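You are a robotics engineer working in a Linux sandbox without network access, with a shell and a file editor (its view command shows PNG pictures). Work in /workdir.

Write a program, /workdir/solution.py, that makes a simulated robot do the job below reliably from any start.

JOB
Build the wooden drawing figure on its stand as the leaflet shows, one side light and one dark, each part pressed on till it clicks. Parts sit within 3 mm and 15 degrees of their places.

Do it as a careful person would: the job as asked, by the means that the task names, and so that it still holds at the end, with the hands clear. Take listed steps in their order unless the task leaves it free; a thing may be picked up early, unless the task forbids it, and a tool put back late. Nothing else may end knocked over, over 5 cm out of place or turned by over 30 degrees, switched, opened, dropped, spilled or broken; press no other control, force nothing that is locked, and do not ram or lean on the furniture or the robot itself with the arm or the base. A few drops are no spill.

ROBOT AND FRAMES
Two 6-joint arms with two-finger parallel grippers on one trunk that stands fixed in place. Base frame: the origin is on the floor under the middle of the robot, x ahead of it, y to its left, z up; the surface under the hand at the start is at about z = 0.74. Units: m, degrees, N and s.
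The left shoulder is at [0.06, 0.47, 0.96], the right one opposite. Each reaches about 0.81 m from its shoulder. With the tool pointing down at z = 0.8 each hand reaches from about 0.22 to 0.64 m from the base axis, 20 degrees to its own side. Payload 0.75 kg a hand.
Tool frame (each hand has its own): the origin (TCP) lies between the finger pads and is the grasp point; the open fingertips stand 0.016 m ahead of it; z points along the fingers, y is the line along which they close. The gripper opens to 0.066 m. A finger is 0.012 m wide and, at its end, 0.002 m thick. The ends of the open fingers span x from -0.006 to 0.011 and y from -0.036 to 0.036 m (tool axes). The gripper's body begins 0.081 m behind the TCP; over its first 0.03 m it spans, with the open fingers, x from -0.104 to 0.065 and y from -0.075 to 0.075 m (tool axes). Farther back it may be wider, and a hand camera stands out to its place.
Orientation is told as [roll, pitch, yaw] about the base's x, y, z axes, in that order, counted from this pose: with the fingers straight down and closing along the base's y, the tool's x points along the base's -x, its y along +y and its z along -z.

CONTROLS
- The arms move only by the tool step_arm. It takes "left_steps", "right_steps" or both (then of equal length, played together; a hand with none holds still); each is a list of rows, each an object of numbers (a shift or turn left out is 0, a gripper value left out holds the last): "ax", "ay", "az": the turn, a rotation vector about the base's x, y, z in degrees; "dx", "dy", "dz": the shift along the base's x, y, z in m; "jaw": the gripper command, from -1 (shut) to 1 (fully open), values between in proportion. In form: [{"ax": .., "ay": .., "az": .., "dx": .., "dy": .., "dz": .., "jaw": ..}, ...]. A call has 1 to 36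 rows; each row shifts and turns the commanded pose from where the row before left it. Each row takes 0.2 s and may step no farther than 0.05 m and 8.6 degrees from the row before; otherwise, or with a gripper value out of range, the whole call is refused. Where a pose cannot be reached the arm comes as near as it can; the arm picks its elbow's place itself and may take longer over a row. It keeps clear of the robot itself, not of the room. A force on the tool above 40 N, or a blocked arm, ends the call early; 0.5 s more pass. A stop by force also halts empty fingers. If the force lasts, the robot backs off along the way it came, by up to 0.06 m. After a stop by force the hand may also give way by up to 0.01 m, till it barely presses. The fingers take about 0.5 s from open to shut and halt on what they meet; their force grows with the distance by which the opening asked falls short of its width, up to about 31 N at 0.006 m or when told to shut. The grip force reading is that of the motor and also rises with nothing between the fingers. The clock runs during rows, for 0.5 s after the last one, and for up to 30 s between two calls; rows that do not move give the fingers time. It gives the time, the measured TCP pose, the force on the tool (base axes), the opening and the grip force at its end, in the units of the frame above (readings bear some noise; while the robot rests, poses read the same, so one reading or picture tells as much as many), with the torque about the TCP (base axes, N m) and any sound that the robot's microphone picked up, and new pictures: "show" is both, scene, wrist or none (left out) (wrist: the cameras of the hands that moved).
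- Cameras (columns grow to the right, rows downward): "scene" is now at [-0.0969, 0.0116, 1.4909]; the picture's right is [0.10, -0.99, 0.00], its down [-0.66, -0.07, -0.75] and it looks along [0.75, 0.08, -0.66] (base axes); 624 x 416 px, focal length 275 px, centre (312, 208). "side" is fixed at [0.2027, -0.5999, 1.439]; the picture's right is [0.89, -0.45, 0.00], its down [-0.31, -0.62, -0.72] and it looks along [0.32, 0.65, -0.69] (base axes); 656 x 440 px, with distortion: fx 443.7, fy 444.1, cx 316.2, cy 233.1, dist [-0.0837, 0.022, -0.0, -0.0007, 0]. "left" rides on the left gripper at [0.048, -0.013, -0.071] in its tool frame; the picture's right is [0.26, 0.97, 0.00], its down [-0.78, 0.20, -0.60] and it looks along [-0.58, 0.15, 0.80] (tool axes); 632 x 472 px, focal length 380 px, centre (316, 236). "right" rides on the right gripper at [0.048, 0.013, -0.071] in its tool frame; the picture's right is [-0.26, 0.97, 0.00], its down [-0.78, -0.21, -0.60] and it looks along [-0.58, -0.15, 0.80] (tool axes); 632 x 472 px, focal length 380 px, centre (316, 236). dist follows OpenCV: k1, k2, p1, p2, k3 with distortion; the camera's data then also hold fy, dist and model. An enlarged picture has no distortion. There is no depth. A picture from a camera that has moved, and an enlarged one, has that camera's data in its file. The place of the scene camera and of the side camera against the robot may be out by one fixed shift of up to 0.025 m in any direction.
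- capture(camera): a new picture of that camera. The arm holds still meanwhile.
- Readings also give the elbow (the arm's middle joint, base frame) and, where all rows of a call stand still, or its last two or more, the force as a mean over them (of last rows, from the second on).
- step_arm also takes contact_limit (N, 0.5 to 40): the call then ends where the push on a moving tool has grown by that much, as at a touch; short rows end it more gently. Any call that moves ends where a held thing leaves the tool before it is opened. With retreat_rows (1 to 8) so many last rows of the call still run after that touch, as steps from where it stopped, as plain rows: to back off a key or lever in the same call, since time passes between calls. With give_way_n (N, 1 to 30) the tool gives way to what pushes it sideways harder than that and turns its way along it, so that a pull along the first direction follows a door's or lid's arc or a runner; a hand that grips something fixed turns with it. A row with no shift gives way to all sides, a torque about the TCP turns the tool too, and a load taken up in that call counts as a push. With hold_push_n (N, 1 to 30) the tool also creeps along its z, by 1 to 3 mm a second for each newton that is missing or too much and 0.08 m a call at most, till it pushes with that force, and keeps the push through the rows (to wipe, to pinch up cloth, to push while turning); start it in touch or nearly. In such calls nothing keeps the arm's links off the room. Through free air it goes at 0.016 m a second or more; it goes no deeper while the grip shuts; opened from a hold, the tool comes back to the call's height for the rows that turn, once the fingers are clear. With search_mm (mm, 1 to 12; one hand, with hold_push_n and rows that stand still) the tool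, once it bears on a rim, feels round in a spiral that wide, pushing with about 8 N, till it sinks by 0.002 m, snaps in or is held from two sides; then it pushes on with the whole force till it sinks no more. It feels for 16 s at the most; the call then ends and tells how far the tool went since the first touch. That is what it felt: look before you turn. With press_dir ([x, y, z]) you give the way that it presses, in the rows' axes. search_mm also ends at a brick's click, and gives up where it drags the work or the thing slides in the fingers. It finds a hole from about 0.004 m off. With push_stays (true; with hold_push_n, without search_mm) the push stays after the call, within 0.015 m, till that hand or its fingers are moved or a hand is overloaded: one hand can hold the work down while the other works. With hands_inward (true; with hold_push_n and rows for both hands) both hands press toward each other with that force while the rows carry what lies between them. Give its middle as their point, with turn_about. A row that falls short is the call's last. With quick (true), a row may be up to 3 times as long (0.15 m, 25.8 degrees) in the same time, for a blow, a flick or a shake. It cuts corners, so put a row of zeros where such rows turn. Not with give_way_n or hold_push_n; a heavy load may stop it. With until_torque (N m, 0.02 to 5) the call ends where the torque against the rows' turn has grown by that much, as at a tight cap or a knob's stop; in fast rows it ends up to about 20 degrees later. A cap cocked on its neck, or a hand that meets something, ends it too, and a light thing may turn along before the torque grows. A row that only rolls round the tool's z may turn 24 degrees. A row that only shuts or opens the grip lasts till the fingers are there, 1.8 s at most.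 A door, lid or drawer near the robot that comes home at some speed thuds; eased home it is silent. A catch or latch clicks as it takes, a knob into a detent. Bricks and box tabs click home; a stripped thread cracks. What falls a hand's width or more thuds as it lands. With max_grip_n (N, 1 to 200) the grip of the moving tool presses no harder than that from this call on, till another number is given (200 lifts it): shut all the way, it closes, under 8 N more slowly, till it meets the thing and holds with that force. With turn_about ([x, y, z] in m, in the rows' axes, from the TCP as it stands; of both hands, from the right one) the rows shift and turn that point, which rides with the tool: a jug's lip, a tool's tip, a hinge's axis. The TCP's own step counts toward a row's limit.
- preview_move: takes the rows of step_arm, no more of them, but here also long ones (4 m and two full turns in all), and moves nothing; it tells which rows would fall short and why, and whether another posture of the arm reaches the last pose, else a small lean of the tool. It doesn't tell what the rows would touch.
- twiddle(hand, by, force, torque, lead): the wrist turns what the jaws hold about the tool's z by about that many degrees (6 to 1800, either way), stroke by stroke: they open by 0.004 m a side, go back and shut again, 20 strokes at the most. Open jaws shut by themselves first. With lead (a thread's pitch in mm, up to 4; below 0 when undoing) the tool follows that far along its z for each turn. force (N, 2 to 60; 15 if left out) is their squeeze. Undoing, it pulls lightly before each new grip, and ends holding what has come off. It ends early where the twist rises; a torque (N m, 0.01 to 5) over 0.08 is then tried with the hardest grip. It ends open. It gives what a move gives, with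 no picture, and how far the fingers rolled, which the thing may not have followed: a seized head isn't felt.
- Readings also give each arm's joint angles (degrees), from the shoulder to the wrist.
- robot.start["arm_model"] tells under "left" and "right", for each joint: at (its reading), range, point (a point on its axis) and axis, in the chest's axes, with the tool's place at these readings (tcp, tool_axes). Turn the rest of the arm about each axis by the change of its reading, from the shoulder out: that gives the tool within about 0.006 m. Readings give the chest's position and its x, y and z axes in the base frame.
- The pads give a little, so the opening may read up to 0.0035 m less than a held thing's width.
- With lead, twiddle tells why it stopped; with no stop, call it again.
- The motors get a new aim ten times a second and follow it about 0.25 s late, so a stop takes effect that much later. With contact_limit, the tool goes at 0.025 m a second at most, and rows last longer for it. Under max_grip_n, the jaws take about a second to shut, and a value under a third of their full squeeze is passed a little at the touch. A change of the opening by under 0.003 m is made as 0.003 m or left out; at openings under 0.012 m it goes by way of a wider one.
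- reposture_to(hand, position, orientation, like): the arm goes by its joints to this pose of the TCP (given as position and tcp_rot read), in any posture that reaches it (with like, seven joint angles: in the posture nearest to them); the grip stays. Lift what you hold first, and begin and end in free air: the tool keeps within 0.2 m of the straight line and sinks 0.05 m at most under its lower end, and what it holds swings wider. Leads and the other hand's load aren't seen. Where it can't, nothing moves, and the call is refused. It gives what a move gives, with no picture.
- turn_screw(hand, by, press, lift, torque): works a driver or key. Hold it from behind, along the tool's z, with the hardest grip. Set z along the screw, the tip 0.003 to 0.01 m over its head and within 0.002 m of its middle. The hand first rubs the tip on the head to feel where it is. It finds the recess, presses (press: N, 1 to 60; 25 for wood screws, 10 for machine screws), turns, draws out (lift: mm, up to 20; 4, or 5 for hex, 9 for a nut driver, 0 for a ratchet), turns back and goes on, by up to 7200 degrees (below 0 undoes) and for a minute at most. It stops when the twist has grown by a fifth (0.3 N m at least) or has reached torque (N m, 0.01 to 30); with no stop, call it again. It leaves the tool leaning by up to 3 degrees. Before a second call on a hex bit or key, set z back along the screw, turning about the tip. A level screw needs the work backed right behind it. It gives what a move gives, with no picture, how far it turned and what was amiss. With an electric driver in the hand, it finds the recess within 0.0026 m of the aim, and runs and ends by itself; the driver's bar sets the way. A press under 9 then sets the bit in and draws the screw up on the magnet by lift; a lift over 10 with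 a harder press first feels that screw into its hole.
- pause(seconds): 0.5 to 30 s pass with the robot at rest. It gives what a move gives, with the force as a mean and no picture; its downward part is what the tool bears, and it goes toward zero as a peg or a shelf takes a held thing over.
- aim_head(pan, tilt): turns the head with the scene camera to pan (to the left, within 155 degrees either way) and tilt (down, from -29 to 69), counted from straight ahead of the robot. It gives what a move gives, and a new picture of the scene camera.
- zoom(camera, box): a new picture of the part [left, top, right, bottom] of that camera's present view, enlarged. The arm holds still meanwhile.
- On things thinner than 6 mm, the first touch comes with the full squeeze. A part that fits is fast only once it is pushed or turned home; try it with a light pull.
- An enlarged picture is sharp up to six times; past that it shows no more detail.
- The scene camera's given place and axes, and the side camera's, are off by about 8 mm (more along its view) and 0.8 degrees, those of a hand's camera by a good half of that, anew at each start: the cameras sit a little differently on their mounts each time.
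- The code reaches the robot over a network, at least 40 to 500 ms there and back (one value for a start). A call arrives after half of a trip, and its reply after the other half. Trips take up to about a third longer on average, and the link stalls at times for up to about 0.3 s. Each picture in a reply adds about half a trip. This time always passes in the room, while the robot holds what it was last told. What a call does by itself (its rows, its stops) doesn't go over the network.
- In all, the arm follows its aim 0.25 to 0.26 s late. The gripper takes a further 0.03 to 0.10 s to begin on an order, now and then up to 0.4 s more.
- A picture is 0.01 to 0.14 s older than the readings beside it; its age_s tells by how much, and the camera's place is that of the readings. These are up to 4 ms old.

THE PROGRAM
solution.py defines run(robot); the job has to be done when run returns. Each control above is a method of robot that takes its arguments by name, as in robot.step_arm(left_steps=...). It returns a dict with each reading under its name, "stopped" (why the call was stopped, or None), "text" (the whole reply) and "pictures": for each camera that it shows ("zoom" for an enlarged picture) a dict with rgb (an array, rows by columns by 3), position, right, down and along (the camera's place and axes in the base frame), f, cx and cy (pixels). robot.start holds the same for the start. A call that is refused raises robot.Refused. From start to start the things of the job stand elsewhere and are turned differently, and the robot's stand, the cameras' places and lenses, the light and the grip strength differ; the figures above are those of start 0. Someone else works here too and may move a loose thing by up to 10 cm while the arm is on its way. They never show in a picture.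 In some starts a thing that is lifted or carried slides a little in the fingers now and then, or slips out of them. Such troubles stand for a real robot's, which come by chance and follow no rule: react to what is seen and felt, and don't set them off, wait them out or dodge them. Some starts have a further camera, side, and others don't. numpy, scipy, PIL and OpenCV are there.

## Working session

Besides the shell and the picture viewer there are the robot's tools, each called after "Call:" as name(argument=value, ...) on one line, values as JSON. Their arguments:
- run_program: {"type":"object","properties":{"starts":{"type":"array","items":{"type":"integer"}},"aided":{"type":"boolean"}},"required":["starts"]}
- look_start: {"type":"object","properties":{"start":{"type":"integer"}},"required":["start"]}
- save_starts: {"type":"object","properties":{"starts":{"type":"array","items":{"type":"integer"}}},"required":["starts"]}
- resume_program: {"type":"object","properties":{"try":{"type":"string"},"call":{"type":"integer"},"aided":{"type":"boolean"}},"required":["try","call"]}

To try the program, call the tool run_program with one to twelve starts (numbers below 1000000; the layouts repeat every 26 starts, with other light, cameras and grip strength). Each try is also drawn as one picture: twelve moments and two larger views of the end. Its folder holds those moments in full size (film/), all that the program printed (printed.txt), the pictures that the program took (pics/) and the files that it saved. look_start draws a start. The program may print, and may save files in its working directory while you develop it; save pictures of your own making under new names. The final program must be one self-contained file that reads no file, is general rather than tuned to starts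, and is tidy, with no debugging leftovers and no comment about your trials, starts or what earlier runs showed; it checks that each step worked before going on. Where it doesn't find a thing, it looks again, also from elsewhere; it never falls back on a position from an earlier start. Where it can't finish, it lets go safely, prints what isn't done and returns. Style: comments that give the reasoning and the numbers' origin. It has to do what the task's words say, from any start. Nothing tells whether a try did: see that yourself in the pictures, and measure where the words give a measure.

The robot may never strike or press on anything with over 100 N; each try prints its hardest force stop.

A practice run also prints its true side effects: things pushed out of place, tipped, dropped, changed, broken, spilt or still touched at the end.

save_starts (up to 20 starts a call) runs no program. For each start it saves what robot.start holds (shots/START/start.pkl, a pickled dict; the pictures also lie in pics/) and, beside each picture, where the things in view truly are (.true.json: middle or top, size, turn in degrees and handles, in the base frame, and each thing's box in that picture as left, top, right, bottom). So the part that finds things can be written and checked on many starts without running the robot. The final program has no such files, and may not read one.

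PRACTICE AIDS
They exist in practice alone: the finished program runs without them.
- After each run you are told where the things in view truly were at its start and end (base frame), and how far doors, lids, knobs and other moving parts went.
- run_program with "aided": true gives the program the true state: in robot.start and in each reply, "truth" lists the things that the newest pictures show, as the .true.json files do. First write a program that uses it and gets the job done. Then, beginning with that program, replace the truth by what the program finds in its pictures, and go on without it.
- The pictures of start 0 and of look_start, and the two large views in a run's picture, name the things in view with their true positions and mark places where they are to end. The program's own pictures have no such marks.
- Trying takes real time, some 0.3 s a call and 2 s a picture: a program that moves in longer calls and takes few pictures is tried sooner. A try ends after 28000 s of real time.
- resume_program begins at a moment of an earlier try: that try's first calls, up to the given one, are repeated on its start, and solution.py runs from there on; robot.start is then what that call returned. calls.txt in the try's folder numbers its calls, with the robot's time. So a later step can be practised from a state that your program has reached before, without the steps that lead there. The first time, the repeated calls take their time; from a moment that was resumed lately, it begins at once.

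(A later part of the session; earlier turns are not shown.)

```bash
cd /workdir; cat src/c_vision.py src/d_arm.py
```

```text
# ---------------------------------------------------------------------------
# Pictures and outline fitting
# ---------------------------------------------------------------------------

def ramp(value, low, high):
    return np.clip((value - low) / (high - low), 0, 1)


def woodness(rgb):
    """How much colours look like either wood.

    Both woods have red over blue by 0.45 to 0.7 (log); board, table, paper and gripper stay under
    0.3. Yellow things are told by their green, which is far over their blue.
    """
    r, g, b = np.moveaxis(np.log(rgb + 8), -1, 0)
    return ramp(r - b, 0.22, 0.42) * ramp(r - g, 0.02, 0.12) * ramp(g - b, 0.68, 0.55)


class View:
    """A picture with its camera. T is the camera's pose (x right, y down, z along)."""

    def __init__(self, picture):
        rot = np.column_stack([picture[k] for k in ("right", "down", "along")])
        self.T = pose(Rotation.from_matrix(rot).as_matrix(), picture["position"])
        self.f = picture["f"]
        # The given centre counts from the picture's corner, array indices from the first pixel's middle.
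        self.centre = np.array([picture["cx"], picture["cy"]]) - 0.5
        self.rgb = cv2.GaussianBlur(picture["rgb"].astype(np.float32), (0, 0), 0.8)
        self.size = np.array(self.rgb.shape[1::-1])
        self.wood = woodness(self.rgb).astype(np.float32)

    def project(self, points):
        """Pixels and depths of points."""
        local = apply(inv(self.T), points)
        depth = np.maximum(local[..., 2], 0.005)
        return local[..., :2] / depth[..., None] * self.f + self.centre, depth

    def ray(self, pixels):
        pixels = np.asarray(pixels, float)
        local = np.concatenate([(pixels - self.centre) / self.f, np.ones(pixels.shape[:-1] + (1,))], -1)
        return local @ self.T[:3, :3].T

    def on_plane(self, pixels, z):
        ray = self.ray(pixels)
        return self.T[:3, 3] + ray * ((z - self.T[2, 3]) / ray[..., 2:])

    def holds(self, pixels, border=0):
        return ((pixels > border) & (pixels < self.size - 1 - border)).all(-1)


def sample(image, pixels):
    pixels = pixels.astype(np.float32)
    return cv2.remap(image, pixels[..., 0], pixels[..., 1], cv2.INTER_LINEAR, borderMode=cv2.BORDER_REPLICATE)


class Hull:
    """The outline of one piece of a thing in a view."""

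    def __init__(self, view, thing, piece):
        self.thing, self.piece = thing, piece
        points = apply(thing.T, piece.points)
        pixels, depth = view.project(points)
        self.low, self.high = pixels.min(0), pixels.max(0)
        self.shows = depth.max() > 0.02 and (self.high > 0).all() and (self.low < view.size).all()
        self.ahead = depth.min() > 0.01
        self.index = cv2.convexHull(pixels.astype(np.float32), returnPoints=False)[:, 0]
        self.points, self.corners, self.depth = points[self.index], pixels[self.index], depth[self.index]
        self.edges = np.roll(self.corners, -1, 0) - self.corners
        self.normals = unit(self.edges[:, ::-1] * [1, -1])
        self.offsets = (self.normals * self.corners).sum(1)
        self.eye = apply(inv(thing.T), view.T[:3, 3])

    def outside(self, pixels):
        """How far pixels lie outside (below 0: inside)."""
        return (pixels @ self.normals.T - self.offsets).max(1)

    def hides(self, points):
        """Whether points that show within the outline lie behind every face that looks at the camera."""
        planes = self.piece.planes
        planes = planes[planes[:, :3] @ self.eye + planes[:, 3] > 0]
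        return (apply(inv(self.thing.T), points) @ planes[:, :3].T + planes[:, 3] < -0.05 * MM).all(1)

    def walk(self, spacing):
        """Points spaced evenly along the outline, with their edges' numbers and shares along these."""
        lengths = np.linalg.norm(np.roll(self.points, -1, 0) - self.points, axis=1)
        ends = np.cumsum(lengths)
        way = np.arange(spacing / 2, ends[-1], max(spacing, ends[-1] / 200))
        edge = np.searchsorted(ends, way)
        share = 1 - (ends[edge] - way) / lengths[edge]
        return self.points[edge] + share[:, None] * (np.roll(self.points, -1, 0) - self.points)[edge], edge, share


class Outline:
    """Points on the visible outlines of things in a view, one every 1.5 mm. Screens only hide."""

    def __init__(self, view, things, screens=()):
        self.view = view
        hulls = [Hull(view, thing, piece) for thing in [*things, *screens] for piece in thing.pieces]
        hulls = [hull for hull in hulls if hull.shows and (hull.ahead or hull.thing.name != "body")]
        found = [(np.zeros((0, 3)), np.zeros((0, 2)), np.zeros(0, int))]
        for k, hull in enumerate(hulls):
            if hull.thing in things and hull.ahead:
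                places, edge, _ = hull.walk(1.5 * MM)
                found.append((places, hull.normals[edge], np.full(len(edge), k)))
        places, normals, source = map(np.concatenate, zip(*found))
        stuff = np.array([hull.piece.stuff for hull in hulls] + [""])[source]
        owner = np.array([things.index(hull.thing) if hull.thing in things else -1 for hull in hulls] + [-1])[source]
        pixels, depth = view.project(places)
        keep = view.holds(pixels, 4)
        for k, hull in enumerate(hulls):
            # Edges within 0.7 mm of what may hide them can't be told from its own.
            margin = max(1.5, 0.7 * MM * view.f / hull.depth.mean()) * (2 if hull.thing in screens else 1)
            near = np.flatnonzero(keep & (source != k) & (pixels > hull.low - margin).all(1)
                                  & (pixels < hull.high + margin).all(1))
            if not len(near):
                continue
            out = hull.outside(pixels[near])
            own = owner[near] == (things.index(hull.thing) if hull.thing in things else -1)
            seam = own & (stuff[near] == hull.piece.stuff) & (hull.outside(pixels[near] + normals[near]) < 1)
            inside = places[near].copy()
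            rim = out > -1
            if rim.any():
                inward = unit(hull.corners.mean(0) - pixels[near[rim]]) * (out[rim, None] + 1.5) * 1.5
                inside[rim] = view.T[:3, 3] + view.ray(pixels[near[rim]] + inward) * depth[near[rim], None]
            keep[near[seam | ((out < np.where(own, 0, margin)) & hull.hides(inside))]] = False
        self.places, self.pixels, self.normals = places[keep], pixels[keep], normals[keep]
        self.stuff, self.owner, self.scale = stuff[keep], owner[keep], view.f / depth[keep]

    def edges(self, way):
        """How strong, and how like the expected one, an edge is at these distances (pixels) along each normal."""
        step = way[1] - way[0]
        inset, span = max(2, int(round(2 / step))), max(1, int(round(1 / step)))
        way = way[0] + np.arange(-inset, len(way) + inset) * step
        line = self.pixels[:, None] + way[None, :, None] * self.normals[:, None]
        side = self.normals[:, None, ::-1] * [1, -1] * max(1.2, step / 2)
        rgb = sum(sample(self.view.rgb, line + k * side) for k in (-1, 0, 1)) / 3
        wood = sample(self.view.wood, line)
        at = np.arange(inset, len(way) - inset)
        inner, outer = np.log(rgb[:, at - inset] + 8), np.log(rgb[:, at + inset] + 8)
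        strength = np.linalg.norm(rgb[:, at + span] - rgb[:, at - span], axis=2)
        strength /= (rgb[:, at - inset] + rgb[:, at + inset]).mean(2) / 2 + 30
        more = np.moveaxis(inner - outer, 2, 0)
        wood_in, wood_out = wood[:, at - inset], wood[:, at + inset]
        # Wood has to lie inside its edge, with something less red outside or, if it is dark, paler.
        wooden = wood_in * np.maximum(0.25, np.maximum(1 - wood_out, ramp(more[0] - more[2], 0.08, 0.25)))
        like = {"light": wooden * ramp(inner[..., 0], 3.9, 4.4),
                "dark": np.maximum(wooden * ramp(more[0], 1.0, 0.6), wood_in * ramp(-more[0], 0.2, 0.5)),
                "cream": ramp(more[2], 0.05, 0.25),
                "metal": 0.5 * (1 - 0.8 * wood_in),
                "black": ramp(-more[1], 0.15, 0.6) * ramp(inner[..., 1], 4.6, 4.2),
                "board": ramp(more[2] - more[1], 0.03, 0.1) * (1 - wood_out)}
        likeness = sum((self.stuff == stuff)[:, None] * value for stuff, value in like.items())
        return strength, cv2.blur(likeness.astype(np.float32), (3, 1))

    def find(self, reach):
        """The nearest fitting edge within reach (m) of each point: how far out it lies (m), and how sure that is."""
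        reach = np.maximum(reach * self.scale, 2.5)
        step = max(0.5, np.median(reach) / 14)
        way = np.arange(-1, 2 * int(np.median(reach) * 1.3 / step) + 2) * step
        way -= way.mean()
        strength, likeness = self.edges(way)
        rank = np.sqrt(strength) * likeness * np.exp(-0.5 * (way / reach[:, None]) ** 2)
        rows = np.arange(len(reach))
        best = rank[:, 1:-1].argmax(1) + 1
        sure = ramp(rank[rows, best], 0.04, 0.35)
        for _ in range(2):
            uphill = np.stack([strength[rows, best + k] for k in (-1, 0, 1)]).argmax(0) - 1
            best = np.clip(best + uphill, 1, len(way) - 2)
        before, peak, after = (strength[rows, best + k] for k in (-1, 0, 1))
        fine = np.clip(0.5 * (after - before) / np.maximum(2 * peak - before - after, 1e-6), -1, 1)
        return (way[best] + fine * step) / self.scale, sure * ramp(peak, 0.03, 0.12)

    def slopes(self):
        """How far the points move along their normals for each metre that they are shifted."""
        local = apply(inv(self.view.T), self.places)
        along = -(self.normals * local[:, :2]).sum(1) / local[:, 2]
        return np.column_stack([self.normals, along]) @ self.view.T[:3, :3].T


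class Slack:
    """One way in which poses may be wrong: the members move together about a hinge, by these sigmas."""

    def __init__(self, members, hinge, shifts, turns):
        self.members, self.hinge = members, hinge
        self.sigma = np.r_[np.broadcast_to(shifts, 3) * MM, np.broadcast_to(turns, 3) * DEG]
        self.used = np.zeros(6)

    def move(self, step):
        change = self.hinge @ shift(*step[:3]) @ turn(step[3:]) @ inv(self.hinge)
        for member in self.members:
            member.T = change @ member.T
        self.hinge = shift(*(self.hinge[:3, :3] @ step[:3])) @ self.hinge
        self.used += step


def fit(views, things, slacks, reaches, screens=()):
    """Takes up the slacks so that the things' outlines lie on the pictures' edges.

    Each round looks for edges within the next of the reaches (mm). Leaves in each thing the share
    of its outline that found its edge (score), and gives the covariance of the slacks.
    """
    prior = np.diag(np.concatenate([slack.sigma for slack in slacks]) ** -2)
    known = prior
    for reach in np.multiply(reaches, MM):
        rows = []
        for view in views:
            line = Outline(view, things, screens)
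            if not len(line.places):
                continue
            g = line.slopes()
            columns = []
            for slack in slacks:
                sign = np.array([thing in slack.members for thing in things])[line.owner] * 1.0 - (view in slack.members)
                lever = np.cross(line.places - slack.hinge[:3, 3], g)
                columns += [sign[:, None] * (part @ slack.hinge[:3, :3]) for part in (g, lever)]
            rows.append((np.hstack(columns), *line.find(reach), line.scale, line.owner))
        if not rows:
            break
        J, miss, sure, scale, owner = map(np.concatenate, zip(*rows))
        # Edges are good to 0.4 pixels and shapes to 0.15 mm, but their errors hold over three points or so.
        noise = np.hypot(0.4 / scale, 0.15 * MM)
        spread = np.maximum(reach / 3, 1.5 * noise)
        used = np.concatenate([slack.used for slack in slacks])
        step = np.zeros(len(used))
        for _ in range(4):
            weight = sure / (1 + ((miss - J @ step) / spread) ** 2) ** 2 / (3 * np.maximum(noise, reach / 6) ** 2)
            known = J.T @ (J * weight[:, None]) + prior
            step = np.linalg.solve(known, J.T @ (weight * miss) - prior @ used)
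        for slack, share in zip(slacks, step.reshape(-1, 6)):
            slack.move(share)
        agree = np.minimum(2 * sure, 1) * np.exp(-0.5 * ((miss - J @ step) / (2 * noise)) ** 2)
        for k, thing in enumerate(things):
            mine = owner == k
            thing.score, thing.seen = agree[mine].sum() / (mine.sum() + 3), mine.sum()
    return np.linalg.inv(known)


def mean_score(things):
    return np.average([thing.score for thing in things], weights=[thing.seen + 1 for thing in things])


def matches(line, wooden, shifts):
    """How well these points of an outline would lie on wooden edges after each of these shifts."""
    view = line.view
    wooden = wooden[::len(wooden) // 400 + 1]
    # Work at about a pixel a millimetre.
    shrink = min(1.0, 1000 / np.median(line.scale[wooden]))
    rgb, wood = (cv2.resize(image, None, fx=shrink, fy=shrink, interpolation=cv2.INTER_AREA) for image in (view.rgb, view.wood))
    middle = line.places[wooden].mean(0)
    offsets = np.round(np.clip((view.project(middle + shifts)[0] - view.project(middle)[0]) * shrink, -200, 200)).astype(int)
    level = rgb.mean(2) + 30
    across, down = (cv2.Sobel(rgb, -1, k, 1 - k) / 4 for k in (1, 0))
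    r = np.abs(offsets).max()
    total = np.zeros((2 * r + 1, 2 * r + 1), np.float32)
    bins = np.round(np.arctan2(*line.normals[wooden].T[::-1]) / (np.pi / 6)).astype(int) % 12
    for k in set(bins):
        c, s = np.cos(k * np.pi / 6), np.sin(k * np.pi / 6)
        inner, outer = (cut(wood, (round(side * 2 * c), round(side * 2 * s)), wood.shape[::-1]) for side in (-1, 1))
        edge = np.minimum(np.linalg.norm(c * across + s * down, axis=2) / level, 0.25) * inner * (1 - 0.65 * outer)
        edge = np.pad(cv2.GaussianBlur(edge, (0, 0), 1.3), r + 1)
        for u, v in np.round((line.pixels[wooden[bins == k]] + 0.5) * shrink + 0.5).astype(int):
            total += edge[v:v + 2 * r + 1, u:u + 2 * r + 1]
    return total[offsets[:, 1] + r, offsets[:, 0] + r] / np.sqrt(len(wooden))


def search(views, things, screens, reach):
    """The shift, up to reach (m), that lays the things' outlines best on wooden edges. One view tells no depth."""
    lines = [Outline(view, things, screens) for view in views]
    lines = [(line, wooden) for line in lines if len(wooden := np.flatnonzero(np.isin(line.stuff, ("light", "dark")))) >= 15]
    if not lines:
        return np.zeros(3)
    way = np.arange(-reach, reach, MM)
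    shifts = np.stack(np.meshgrid(way, way, way if len(lines) > 1 else 0), -1).reshape(-1, 3) @ lines[0][0].view.T[:3, :3].T
    total = sum(matches(*line, shifts) for line in lines) + 1e-6
    return shifts[(total * np.exp(-0.3 * (shifts ** 2).sum(1) / reach ** 2)).argmax()]


def cut(image, corner, size):
    """A window (column, row; width, height) of a map, with zeros beyond its border."""
    return cv2.warpAffine(image, np.float32([[1, 0, -corner[0]], [0, 1, -corner[1]]]), (int(size[0]), int(size[1])),
                          flags=cv2.INTER_NEAREST)


# ---------------------------------------------------------------------------
# The arms
# ---------------------------------------------------------------------------

# Link lengths, from robot.start["arm_model"]: elbow offset, upper arm, forearm, wrist to TCP.
ELBOW, UPPER, FORE, HAND = 0.0595, 0.3, 0.3, 0.1998
# The joints' limits, and the ranges used in plans. In these the wrist always bends the same way and
# the elbow never straightens, so that no path crosses a singular posture.
LIMITS = np.radians([[-175, 175], [-104, 70], [2, 178], [-175, 175], [-105, 126], [-175, 175]])
RANGES = np.radians([[-168, 168], [-95, 69], [27, 173], [-168, 168], [19, 120], [-168, 168]])
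# The joints' stiffness (N m a radian), from how far they yield to a known load.
STIFFNESS = np.array([230, 185, 230, 60, 75, 40])
# The widest opening, and the one under which the fingers are empty (the rod is 5 mm thick).
STROKE, EMPTY = 0.066, 2.5 * MM


class Setback(Exception):
    """A step didn't work; the message says what was seen or felt."""


class Link:
    """Calls the robot's controls, and counts how many more joints are heard to snap home than to pop loose."""

    def __init__(self, robot):
        self.robot, self.start, self.snaps = robot, robot.start, 0

    def __call__(self, control, **arguments):
        try:
            reply = getattr(self.robot, control)(**arguments)
        except self.robot.Refused as refusal:
            raise Setback(f"{control} was refused ({refusal})") from refusal
        heard = str(reply.get("heard"))
        self.snaps += heard.count("snap") - heard.count("pop")
        return reply


def axis_turns(axis, angles):
    """Rotation matrices about the y (1) or z (2) axis."""
    i, j = (axis + 1) % 3, (axis + 2) % 3
    out = np.zeros(np.shape(angles) + (3, 3))
    out[..., axis, axis] = 1
    out[..., i, i] = out[..., j, j] = np.cos(angles)
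    out[..., j, i] = np.sin(angles)
    out[..., i, j] = -np.sin(angles)
    return out


class Arm:
    """One arm. Its commanded pose is tracked as joint angles (aim), beside the read ones (q)."""

    def __init__(self, link, name):
        self.link, self.name = link, name
        self.side = 1 if name == "left" else -1
        self.shoulder = np.add(link.start["chest position"], link.start["arm_model"][name]["point"][1])
        self.note(link.start)
        # Where the last move was to take the joints, and what has been learnt of their sag.
        self.aim, self.goal, self.trim = self.q, self.q, np.zeros(6)
        # The camera's pose on the tool as it is given, and as it is measured.
        self.lens = View(link.start["pictures"][name])
        self.mount = self.camera = inv(self.T) @ self.lens.T
        # What the pictures add to the read pose: a shift (base axes) and a turn (tool axes).
        self.off, self.askew = np.zeros(3), np.eye(4)
        self.sightings = []
        # Whether a stop has left the command unknown.
        self.adrift = False
        # The thing held, its pose in the tool's frame, its weight, and the tool's pose where it was taken.
        self.load, self.grip, self.weight, self.source = None, None, 0.0, None

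    def note(self, reply):
        """Takes over this arm's readings."""
        key = self.name + "_"
        rot = Rotation.from_euler("xyz", reply[key + "tcp_rot"], degrees=True).as_matrix() * [-1, 1, -1]
        self.note_pose(pose(rot, reply[key + "position"]))
        self.opening = reply[key + "finger_gap"]
        self.force = np.array(reply.get(key + "mean force", reply[key + "force"]))
        return reply

    def note_pose(self, T):
        self.T, self.q = T, self.joints(T, anyhow=True)

    def where(self):
        """Where the tool is believed to be."""
        return shift(*self.off) @ self.T @ self.askew

    def reading(self, T):
        """What the tool's pose reads when it is at T."""
        return shift(*-self.off) @ T @ inv(self.askew)

    def seen_at(self, T):
        self.off = T[:3, 3] - self.T[:3, 3]
        self.askew = turn(rotvec(inv(self.T) @ T))
        self.sightings.append(np.r_[self.q, self.off, rotvec(self.askew)])

    def recall(self, q):
        """Expects the tool to be off as it was seen to be in like postures."""
        if self.sightings:
            seen = np.array(self.sightings)
            weights = (np.linalg.norm((seen[:, :6] - q) * (1, 1, 1, 1, 1, 0.3), axis=1) + 0.2) ** -6
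            mean = np.average(seen[:, 6:], axis=0, weights=weights)
            self.off, self.askew = mean[:3], turn(mean[3:])

    def links(self, q):
        """The elbows, wrists and tool poses at these joint angles."""
        q = np.moveaxis(np.asarray(q), -1, 0)
        rot = axis_turns(2, -self.side * q[0]) @ axis_turns(1, q[1])
        elbow = self.shoulder + rot @ [ELBOW, 0, UPPER]
        rot = rot @ axis_turns(1, q[2])
        wrist = elbow + rot[..., 2] * FORE
        rot = rot @ axis_turns(2, -self.side * q[3]) @ axis_turns(1, q[4]) @ axis_turns(2, -self.side * q[5])
        T = np.zeros(q.shape[1:] + (4, 4))
        T[..., :3, :3], T[..., :3, 3], T[..., 3, 3] = rot, wrist + rot[..., 2] * HAND, 1
        return elbow, wrist, T

    def tool(self, q):
        return self.links(q)[2]

    def cloud(self):
        """Points on hand, load and forearm."""
        pieces = [*HAND_BODY, *fingers(round(self.opening, 2))]
        corners = [piece.points for piece in pieces] + ([apply(self.grip, self.load.points[::20])] if self.load else [])
        local = np.vstack([(points[:, None] * share + points * (1 - share)).reshape(-1, 3) for points in corners for share in (0.25, 0.5)])
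        elbow, wrist, _ = self.links(self.q)
        around = np.vstack([np.eye(3), -np.eye(3)]) * 0.04
        local = local[np.unique(np.round(local / 0.012), axis=0, return_index=True)[1]]
        return np.vstack([apply(self.where(), local), (np.linspace(elbow, wrist, 12)[:, None] + around).reshape(-1, 3)])

    def joints(self, T, anyhow=False):
        """The joint angles for tool poses; NaN where they are out of range."""
        x, y, z = np.moveaxis(T[..., :3, 3] - HAND * T[..., :3, 2] - self.shoulder, -1, 0)
        upper, kink = np.hypot(ELBOW, UPPER), np.arctan2(ELBOW, UPPER)
        bend = np.arccos(np.clip((x * x + y * y + z * z - upper ** 2 - FORE ** 2) / (2 * upper * FORE), -1, 1))
        heading = np.arctan2(y, x)
        lift = np.arctan2(np.hypot(x, y), z) - np.arctan2(FORE * np.sin(bend), upper + FORE * np.cos(bend)) - kink
        rest = axis_turns(1, -lift - bend - kink) @ axis_turns(2, -heading) @ T[..., :3, :3]
        q = np.stack([-self.side * heading, lift, bend + kink,
                      -self.side * np.arctan2(rest[..., 1, 2], rest[..., 0, 2]),
                      np.arccos(np.clip(rest[..., 2, 2], -1, 1)),
                      -self.side * np.arctan2(rest[..., 2, 1], -rest[..., 2, 0])], -1)
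        inside = ((q >= RANGES[:, 0]) & (q <= RANGES[:, 1])).all(-1, keepdims=True)
        return q if anyhow else np.where(inside, q, np.nan)

    def slopes(self, q, at=(0, 0, 0)):
        """How a point on the tool shifts for each radian of each joint (a column each)."""
        return ((self.tool(q + np.eye(6) * 1e-5) - self.tool(q))[:, :3] @ np.r_[at, 1]).T / 1e-5

    def lag(self, q, way):
        """How far the command has to lead each joint that comes to rest at q, going this way (-1, 0, 1).

        Gravity sags shoulder and elbow, and friction grows with the same load (both measured by
        stepping the joints to and fro).
        """
        elbow, wrist, T = self.links(q)
        out = unit((wrist - self.shoulder) * [1, 1, 0])
        reach = (0.7 * wrist + 0.3 * T[:3, 3] - self.shoulder) @ out
        fore = (0.7 * wrist + 0.3 * T[:3, 3] - elbow) @ out
        levers = self.slopes(q)[2]
        sag = np.array([0, -2.35 * reach, -1.9 * fore, 2.8 * levers[3], 2.3 * levers[4], 0])
        play = np.array([0.3, 0.1 + 1.35 * reach, 0.2 + 1.1 * fore, 0.16, 0.14, 0.28])
        return (sag + way * play) * DEG + self.trim + levers * self.weight / STIFFNESS

    def thrust(self, q, at):
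        """How much further the command has to lead to push down with a newton, without twist, at a point (tool frame)."""
        return -self.slopes(q, at)[2] / STIFFNESS

    def rows(self, path, pace):
        """Rows that take the command along straight lines in joint space."""
        out = []
        for q0, q1 in zip([self.aim] + path, path):
            probe = self.tool(np.linspace(q0, q1, 9))
            far, turned = 8 * np.max([gap(A, B) for A, B in zip(probe, probe[1:])], axis=0)
            count = int(max(far / 0.04, max(turned, np.abs(q1 - q0).max()) / (7 * DEG)) / pace) + 1
            poses = self.tool(np.linspace(q0, q1, count + 1))
            for A, B in zip(poses, poses[1:]):
                step = np.r_[B[:3, 3] - A[:3, 3], rotvec(B @ inv(A)) / DEG]
                out.append(dict(zip(("dx", "dy", "dz", "ax", "ay", "az"), step.tolist())))
        return out

    def step(self, rows, **options):
        reply = self.note(self.link("step_arm", **{self.name + "_steps": rows}, **options))
        # A row that falls short ends the call, too. Either leaves the command where the arm got to.
        if reply["stopped"] or "out of reach" in reply["text"]:
            self.aim, self.adrift = self.q, True
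            raise Setback(f"the {self.name} arm was stopped ({reply['stopped'] or 'out of reach'})")

    def drive(self, path, pace=1.0):
        """Takes the command through these joint angles."""
        path = list(np.clip(path, LIMITS[:, 0] + 0.3 * DEG, LIMITS[:, 1] - 0.3 * DEG))
        rows = self.rows(path, pace)
        for first in range(0, len(rows), 36):
            self.step(rows[first:first + 36])
        self.aim = path[-1]

    def anchor(self, q):
        """Sets the command to q outright. Needed after calls that move it by themselves; in free air only."""
        T = self.tool(q)
        rot = Rotation.from_matrix(T[:3, :3] * [-1, 1, -1]).as_euler("xyz", degrees=True)
        self.note(self.link("reposture_to", hand=self.name, position=T[:3, 3].tolist(), orientation=rot.tolist(),
                            like=np.insert(q / DEG, 2, 0).tolist()))
        self.aim, self.adrift = q, False

    def slide(self, goals, pace, turning=1):
        """Goes through joint angles that lie close together.

        A joint that turns back first has to take up its friction. That is done on the spot, or else
        the joints would set off one after the other and swing the tool some millimetres aside. A joint
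        that is to stay is aimed at the middle of its friction, where it sticks.
        """
        path, q = [], self.q
        for self.goal in goals:
            way = np.sign(self.goal - q) * (np.abs(self.goal - q) > 0.02 * DEG) * turning
            lead = self.lag(self.goal, way)
            path += [q + lead, self.goal + lead]
            q = self.goal
        self.drive(path, pace)
        # Each call scatters by 0.1 to 0.3 degrees a joint, so little of one miss is taken for a steady one.
        # A miss of over 4 mm comes from a touch.
        if gap(self.T, self.tool(q))[0] < 4 * MM:
            self.trim = np.clip(self.trim + 0.15 * np.abs(way) * np.clip(q - self.q, -0.4 * DEG, 0.4 * DEG), -0.5 * DEG, 0.5 * DEG)

    def reach(self, *poses, pace=0.4):
        """Takes the tool through poses that lie close together. It ends within a millimetre or two."""
        self.slide([self.joints(self.reading(T), anyhow=True) for T in poses], pace)

    def nudge(self, at, goal, above, slop):
        """Moves a point on the tool so that the shoulder's lift alone will take it down to a goal, from this far above.

        Only joints that are off by more than the slop (mm: across, along that way) turn; the fewer
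        do, the less the tool scatters. Tells whether none had to.
        """
        slopes = self.slopes(self.q, at)[:, :3]
        miss = goal - apply(self.where(), at)
        change = np.linalg.solve(slopes, miss)
        change *= np.abs(change) * np.linalg.norm(np.cross(slopes.T, unit(slopes[:, 1])), axis=1) > slop[0] * MM
        rise = (miss - slopes @ change)[2] + above
        if not change.any() and abs(rise) < slop[1] * MM:
            return True
        change[1] = rise / slopes[2, 1]
        self.slide([np.r_[self.q[:3] + change, self.goal[3:]]], 0.25, (1, 1, 1, 0, 0, 0))
        return False

    def settle(self, at, goal, above, slop):
        return any(self.nudge(at, goal, above, slop) for _ in range(7))

    def jaws(self, opening):
        self.step([{"jaw": float(np.clip(2 * opening / STROKE - 1, -1, 1))}])

    def shut(self, force=200):
        """Closes the fingers with this force. Under 8 N they go slowly, so that a part settles between them."""
        self.step([{"jaw": -1}, {}] + [{}] * (force < 8), max_grip_n=force)
```

```bash
cd /workdir; cat src/e_survey.py
```

```text
# ---------------------------------------------------------------------------
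# Finding things on the table
# ---------------------------------------------------------------------------

# The part of the table that is searched (x and y ranges): all that the arms can reach.
AREA = np.array([[0.20, 0.80], [-0.56, 0.56]])
# How far a part's axis tilts from the upright when it lies; this follows from its taper.
LYING = {"shin": 87, "thigh": 86, "upper arm": 93, "forearm": 92, "hand": 98, "hips": 100, "chest": 86, "head": 78}
ROUND = ("shin", "thigh", "upper arm", "forearm", "head")
LIMBS = ("shin", "thigh", "upper arm", "forearm", "hand")


def rests(name):
    """The ways in which a part can rest, as poses with its middle over the origin. Upright is the last."""
    kind = kind_of(name)
    ways = [rx(LYING[kind] * DEG)] if kind in LYING else [ry(np.pi / 2), ry(-np.pi / 2)] if kind == "foot" else []
    if kind == "chest":
        ways.append(ways[0] @ rz(np.pi))
    thing = Thing(name, None)
    ways = [way @ shift(*-thing.middle) for way in ways + [np.eye(4)]]
    return [shift(0, 0, -apply(way, thing.points)[:, 2].min()) @ way for way in ways]


RESTS = {name: rests(name) for name in SHAPES}


@functools.cache
def symmetries(name):
    """The turns that leave a part looking the same."""
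    kind = kind_of(name)
    step = 10 if kind in ROUND else 180 if kind in ("hips", "hand") else 360
    return np.array([rz(a * DEG) for a in range(0, 360, step)])


def lean(thing):
    """The turn (a rotation vector) that would lay a thing as it rests on a flat floor."""
    ups = (np.array(RESTS[thing.name])[:, None] @ symmetries(thing.name))[..., 2, :3].reshape(-1, 3)
    return swing(thing.T[:3, :3] @ ups[(ups @ thing.T[2, :3]).argmax()], UP)


def facets(thing):
    """The poses near its own in which a thing may rest. An oval doesn't lie flat, but rolled by 8.2 degrees either way."""
    flat = turn(lean(thing), thing.centre) @ thing.T
    return [flat @ rz(roll * DEG) for roll in ((-8.2, 8.2) if kind_of(thing.name) in OVAL and flat[2, 2] < 0.8 else (0,))]


class Board(Thing):
    """The board that the kit lies on. Its frame is at the middle of its top."""

    def __init__(self, T):
        across, along, thick = np.divide(BOARD, (2, 2, 1))
        super().__init__("board", T, [box((-across, across), (-along, along), (-thick, 0), "board")])

    def inside(self, points):
        """How far points lie within its edges."""
        return (np.multiply(BOARD[:2], MM / 2) - np.abs(apply(inv(self.T), points)[..., :2])).min(-1)

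    def floor(self, points):
        """The height of what lies under points. The step is spread over 8 mm, as places are no surer."""
        return TABLE + (FLOOR - TABLE) * ramp(self.inside(points), -1 * MM, 7 * MM)

    def bear(self, thing, eye):
        """Slides a thing along the line of sight till it rests on table or board.

        A picture hardly tells its distance, nor a lean of a few degrees.
        """
        thing.T = next((T for T in facets(thing) if gap(T, thing.T)[1] < 6 * DEG), thing.T)
        way = unit(thing.centre - eye)
        for _ in range(3):
            points = apply(thing.T, thing.points)
            high = (points[:, 2] - self.floor(points)).min()
            thing.T = shift(*(way / -way[2] if way[2] < -0.4 else -UP) * high * 0.9) @ thing.T


def lying_slack(thing, shifts=4.0, turns=10.0):
    """A loose thing may be off in the table's plane; it may also lean on a pin or the board's edge."""
    return Slack([thing], shift(*thing.centre), (shifts, shifts, 0.4), (turns / 2, turns / 2, turns))


def tell_facet(view, thing, screens):
    """Lays an oval on the facet that fits its outline better. Fitted freely, it tends to stay halfway."""
    guesses = [Thing(thing.name, T) for T in facets(thing)]
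    for guess in guesses:
        fit([view], [guess], [Slack([guess], shift(*guess.centre), (2, 2, 1), (0.5, 0.5, 4))], (2, 1.5, 1, 1), screens)
    best = max(guesses, key=lambda guess: guess.score + 0.03 * (gap(guess.T, thing.T)[1] < 5 * DEG))
    if best.score > thing.score - 0.05:
        thing.T, thing.score = best.T, best.score


def neutral(rgb):
    """The colour that grey would have among these pixels, at the brightness of table and board.

    Against green, the table's red and blue are -0.12 and -0.15 (log), the board's -0.02 and 0.07.
    """
    tints = np.log((rgb + 8) / (rgb[:, 1:2] + 8))
    cast = tints - np.where(tints[:, 2:] > -0.04, (-0.02, 0, 0.07), (-0.12, 0, -0.15))
    plain = np.abs(cast).max(1) < 0.11
    if plain.sum() < 500:
        return np.median(rgb[:, 1])
    return np.median(rgb[plain, 1]) * np.exp(np.median(cast[plain], 0))


class TopView:
    """Pictures from one standpoint, laid onto the table's plane at 1 mm a pixel (rows: x, columns: y)."""

    def __init__(self, views, screens=()):
        self.views, self.screens, self.eye = views, screens, views[0].T[:3, 3]
        xs, ys = (np.arange(low, high, MM) for low, high in AREA)
        self.grid = np.stack([*np.meshgrid(xs, ys, indexing="ij"), np.full((len(xs), len(ys)), FLOOR)], -1)
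        self.rgb = np.zeros(self.grid.shape, np.float32)
        self.wood = np.zeros(self.grid.shape[:2], np.float32)
        self.seen = np.zeros(self.grid.shape[:2], bool)
        for view in views:
            pixels, depth = view.project(self.grid)
            # Rays flatter than 22 degrees smear what stands on the table over what lies behind it.
            shown = view.holds(pixels, 1) & (depth > 0.02) & (unit(self.eye - self.grid)[..., 2] > np.sin(22 * DEG))
            if not shown.any():
                continue
            rgb, wood = sample(view.rgb, pixels)[shown], sample(view.wood, pixels)[shown]
            self.rgb[shown] = rgb / neutral(rgb)
            self.wood[shown] = wood
            self.seen |= shown
        for screen in screens:
            self.seen &= self.cover(screen) == 0
        self.wood *= self.seen
        pale = ramp(self.rgb[..., 0], 0.9, 1.15)
        self.light, self.dark = self.wood * (0.5 + 0.5 * pale), self.wood * (1 - 0.9 * pale)

    def cells(self, points):
        """Where points show in the top view (column, row)."""
        drop = np.maximum(self.eye[2] - points[..., 2:], 0.01)
        flat = self.eye[:2] + (points[..., :2] - self.eye[:2]) * (self.eye[2] - FLOOR) / drop
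        return np.clip((flat - AREA[:, 0]) / MM, -5000, 5000)[..., ::-1].astype(np.float32)

    def cover(self, thing, stuffs=("light", "dark", "black")):
        """The mask of what a thing covers."""
        return painted([self.cells(apply(thing.T, piece.points)) for piece in thing.pieces if piece.stuff in stuffs],
                       self.wood.shape)

    def shade(self, name):
        """The map of a part's wood. The other wood counts a little: light parts have shaded rims."""
        return self.wood if name in ("stand", "chest") else self.dark if "dark" in name else self.light

    def likeness(self, thing):
        """How much more of its wood lies within a thing's outline than in a ring around it."""
        clouds = [self.cells(apply(thing.T, piece.points)) for piece in thing.pieces if piece.stuff != "metal"]
        corner, size = window(np.vstack(clouds), 6)
        weights = stamp(painted([cloud - corner for cloud in clouds], size[::-1]), 9)
        return (cut(self.shade(thing.name), corner, size) * weights).sum()

    def find_board(self):
        r, g, b = np.moveaxis(np.log(self.rgb + 0.05), -1, 0)
        blue = cv2.morphologyEx(((b > g - 0.03) & (b > r + 0.02) & self.seen).astype(np.uint8), cv2.MORPH_OPEN, np.ones((9, 9)))
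        blue = cv2.resize(blue.astype(np.float32), None, fx=0.25, fy=0.25, interpolation=cv2.INTER_AREA) - 0.4
        found = []
        for yaw in np.arange(-30, 31, 2) * DEG:
            corners = apply(rz(yaw), np.multiply([(-1, -1, 0), (-1, 1, 0), (1, 1, 0), (1, -1, 0)], BOARD) / 8)[:, 1::-1]
            mask = np.zeros((201, 201), np.float32)
            cv2.fillConvexPoly(mask, np.round(corners + 100).astype(np.int32), 1)
            _, best, _, (column, row) = cv2.minMaxLoc(cv2.matchTemplate(np.pad(blue, 100), mask, cv2.TM_CCORR))
            found.append((best / mask.sum(), yaw, self.grid[4 * row + 2, 4 * column + 2]))
        best, yaw, middle = max(found, key=lambda entry: entry[0])
        return Board(shift(*middle) @ rz(yaw)) if best > 0.2 else None

    def clutter(self, board, things):
        """Points on what is neither table, board nor part. White beyond the board is the standing leaflet."""
        r, g, b = np.moveaxis(np.log(self.rgb + 0.05), -1, 0)
        other = self.seen & ((g < r + 0.03) | (g > 0.4)) & (board.inside(self.grid) < -0.01)
        local = apply(inv(board.T), self.grid)
        for thing in things:
            other &= cv2.dilate(self.cover(thing), np.ones((13, 13))) == 0
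        white = other & (g > 0.3) & (np.abs(r - b) < 0.3) & (local[..., 0] > 0.15) & (np.abs(local[..., 1]) < 0.42)
        points = []
        for mask, grow, heights in ((other, 35, (0.015, 0.035)), (white, 11, np.arange(0, 0.28, 0.015))):
            mask = cv2.morphologyEx(cv2.morphologyEx(mask.astype(np.uint8), cv2.MORPH_CLOSE, np.ones((5, 5))),
                                    cv2.MORPH_OPEN, np.ones((grow, grow)))[::12, ::12]
            if grow == 11:
                mask = mask & (np.cumsum(mask, 0) == 1)
            # The leaflet leans back by about a quarter of its height.
            points += [self.grid[::12, ::12][mask > 0] + (0.25 * height * (grow == 11), 0, height) for height in heights]
        return np.vstack(points)

    def guesses(self, name, board, blob):
        """The best poses of a part within a blob (left, top, width, height, area), by masks at 2 mm a pixel."""
        middle = self.grid[blob[1] + blob[3] // 2, blob[0] + blob[2] // 2].copy()
        middle[2] = board.floor(middle)
        solid = [piece.points for piece in SHAPES[name] if piece.stuff in ("light", "dark")]
        found = []
        for way in RESTS[name]:
            alike = way[2, 2] > 0.9 and kind_of(name) in ROUND + ("stand",)
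            yaws = np.arange(0, 360, 360 if alike else 12) * DEG
            clouds = [self.cells(apply(way, points) @ axis_turns(2, -yaws) + middle) / 2 for points in solid]
            corner, size = window(np.concatenate(clouds, 1).reshape(-1, 2), 3)
            room = np.maximum(blob[2:4] // 2 - size // 3, 8) + size
            start = (blob[:2] + blob[2:4] // 2) // 2 - room // 2
            shade = cv2.resize(cut(self.shade(name), 2 * start, 2 * room), tuple(room), interpolation=cv2.INTER_AREA)
            tried = []
            for k, yaw in enumerate(yaws):
                mask = painted([cloud[k] - corner for cloud in clouds], size[::-1])
                if 4 * mask.sum() > 2.2 * blob[4]:
                    continue
                _, best, _, at = cv2.minMaxLoc(cv2.matchTemplate(shade, stamp(mask, 5), cv2.TM_CCORR))
                tried.append((best, yaw, middle + np.r_[(start + at - corner)[::-1] * 2 * MM, 0]))
            # A part looks much alike from several sides: keep the best pose of each quarter turn.
            while tried:
                best, yaw, at = max(tried, key=lambda entry: entry[0])
                found.append((best, name, at, shift(*at) @ rz(yaw) @ way))
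                tried = [entry for entry in tried if np.cos(entry[1] - yaw) < 0.3]
        return [entry for entry in found if entry[0] > 0.3]

    def turn_stand(self, stand):
        """Turns the stand so that its prints lie on the palest and the darkest patch."""
        spots = np.array([(x, y, 18) for x in (-LEGS, LEGS) for y in range(-28, 10, 4)]) * MM

        def contrast(T):
            cream, dark = sample(self.rgb, self.cells(apply(T, spots))[None]).reshape(2, -1, 3)
            return cream[:, 2].mean() - dark[:, 0].mean()
        stand.T = max((stand.T @ rz(yaw * DEG) for yaw in range(0, 360, 5)), key=contrast)

    def judge(self, thing, board, known, reaches):
        """Fits a guess and gives its merit: up to 1 for its edges, up to 1 for its mask, less for leaning."""
        views = [view for view in self.views if view.holds(view.project(thing.centre)[0], -60)]
        near = [other for other in known if np.linalg.norm(other.centre - thing.centre) < 0.12]
        fit(views, [thing], [lying_slack(thing)], reaches, [*near, *self.screens])
        board.bear(thing, self.eye)
        thing.merit = thing.score + self.likeness(thing) - 0.25 * np.linalg.norm(lean(thing))
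        return thing.merit

    def find(self, names, board, known=(), near=None):
        """Finds these things among the wooden blobs (near a point, if given), apart from the things known."""
        taken = np.zeros(self.wood.shape, np.uint8)
        for thing in known:
            taken |= self.cover(thing)
        free = ((self.wood > 0.5) & (cv2.dilate(taken, np.ones((3, 3))) == 0)).astype(np.uint8)
        _, labels, blobs, _ = cv2.connectedComponentsWithStats(cv2.morphologyEx(free, cv2.MORPH_OPEN, np.ones((5, 5))))
        guesses = []
        for label, blob in enumerate(blobs):
            if label == 0 or blob[4] < 110 or blob[2:4].max() > 330:
                continue
            mine = labels == label
            if near is not None and np.linalg.norm(self.grid[mine] - near, axis=1).min() > 0.03:
                continue
            pale = (self.light[mine] > self.dark[mine]).sum()
            for name in names:
                if (blob[4] - pale if "dark" in name else pale) > 80:
                    guesses += self.guesses(name, board, blob)
        # Only guesses that come near the best one for their spot are worth fitting, and few of them finely.
        rough = []
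        merits, spots = np.array([g[0] for g in guesses]), np.array([g[2] for g in guesses])
        for best, name, at, T in guesses:
            if best > 0.78 * merits[np.linalg.norm(spots - at, axis=1) < 0.012].max():
                thing = Thing(name, T)
                if name == "stand":
                    self.turn_stand(thing)
                if self.judge(thing, board, known, (3.5, 2)) > 0.6:
                    rough.append(thing)
        merits, spots = np.array([t.merit for t in rough]), np.array([t.centre for t in rough])
        fine = [thing for thing, at in zip(rough, spots)
                if thing.merit > merits[np.linalg.norm(spots - at, axis=1) < 0.012].max() - 0.35
                and self.judge(thing, board, known, (2, 1.5, 1)) > 1.0]
        chosen = {}
        for thing in sorted(fine, key=lambda thing: -thing.merit):
            mask = self.cover(thing)
            if thing.name not in chosen and (mask & taken).sum() < 0.3 * mask.sum():
                chosen[thing.name] = thing
                taken |= mask
        return chosen


def painted(clouds, shape):
    """The mask of the convex hulls of these clouds of pixels."""
    mask = np.zeros(shape, np.uint8)
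    for cloud in clouds:
        cv2.fillConvexPoly(mask, np.round(cv2.convexHull(cloud.astype(np.float32)) * 8).astype(np.int32), 1, shift=3)
    return mask


def window(cloud, margin):
    corner = np.floor(cloud.min(0)).astype(int) - margin
    return corner, np.ceil(cloud.max(0)).astype(int) + margin + 1 - corner


def stamp(mask, width):
    """Weights that give the mean within a mask less the mean in a ring around it."""
    ring = cv2.dilate(mask, np.ones((width, width))) - mask
    return mask * np.float32(1 / max(mask.sum(), 1)) - ring * np.float32(1 / max(ring.sum(), 1))


def level(views, board):
    """Corrects the scene camera's height and tilt by the board's known size."""
    # The camera may be off by a fixed 25 mm and a further 8 mm and 0.8 degrees.
    slacks = [Slack(views, shift(*views[0].T[:3, 3]), (0.01, 0.01, 16), (0.8, 0.8, 0.001)),
              Slack([board], board.T, (30, 30, 0.01), (0.001, 0.001, 5))]
    fit(views, [board], slacks, (20, 15, 10, 6, 4, 3, 2))
```

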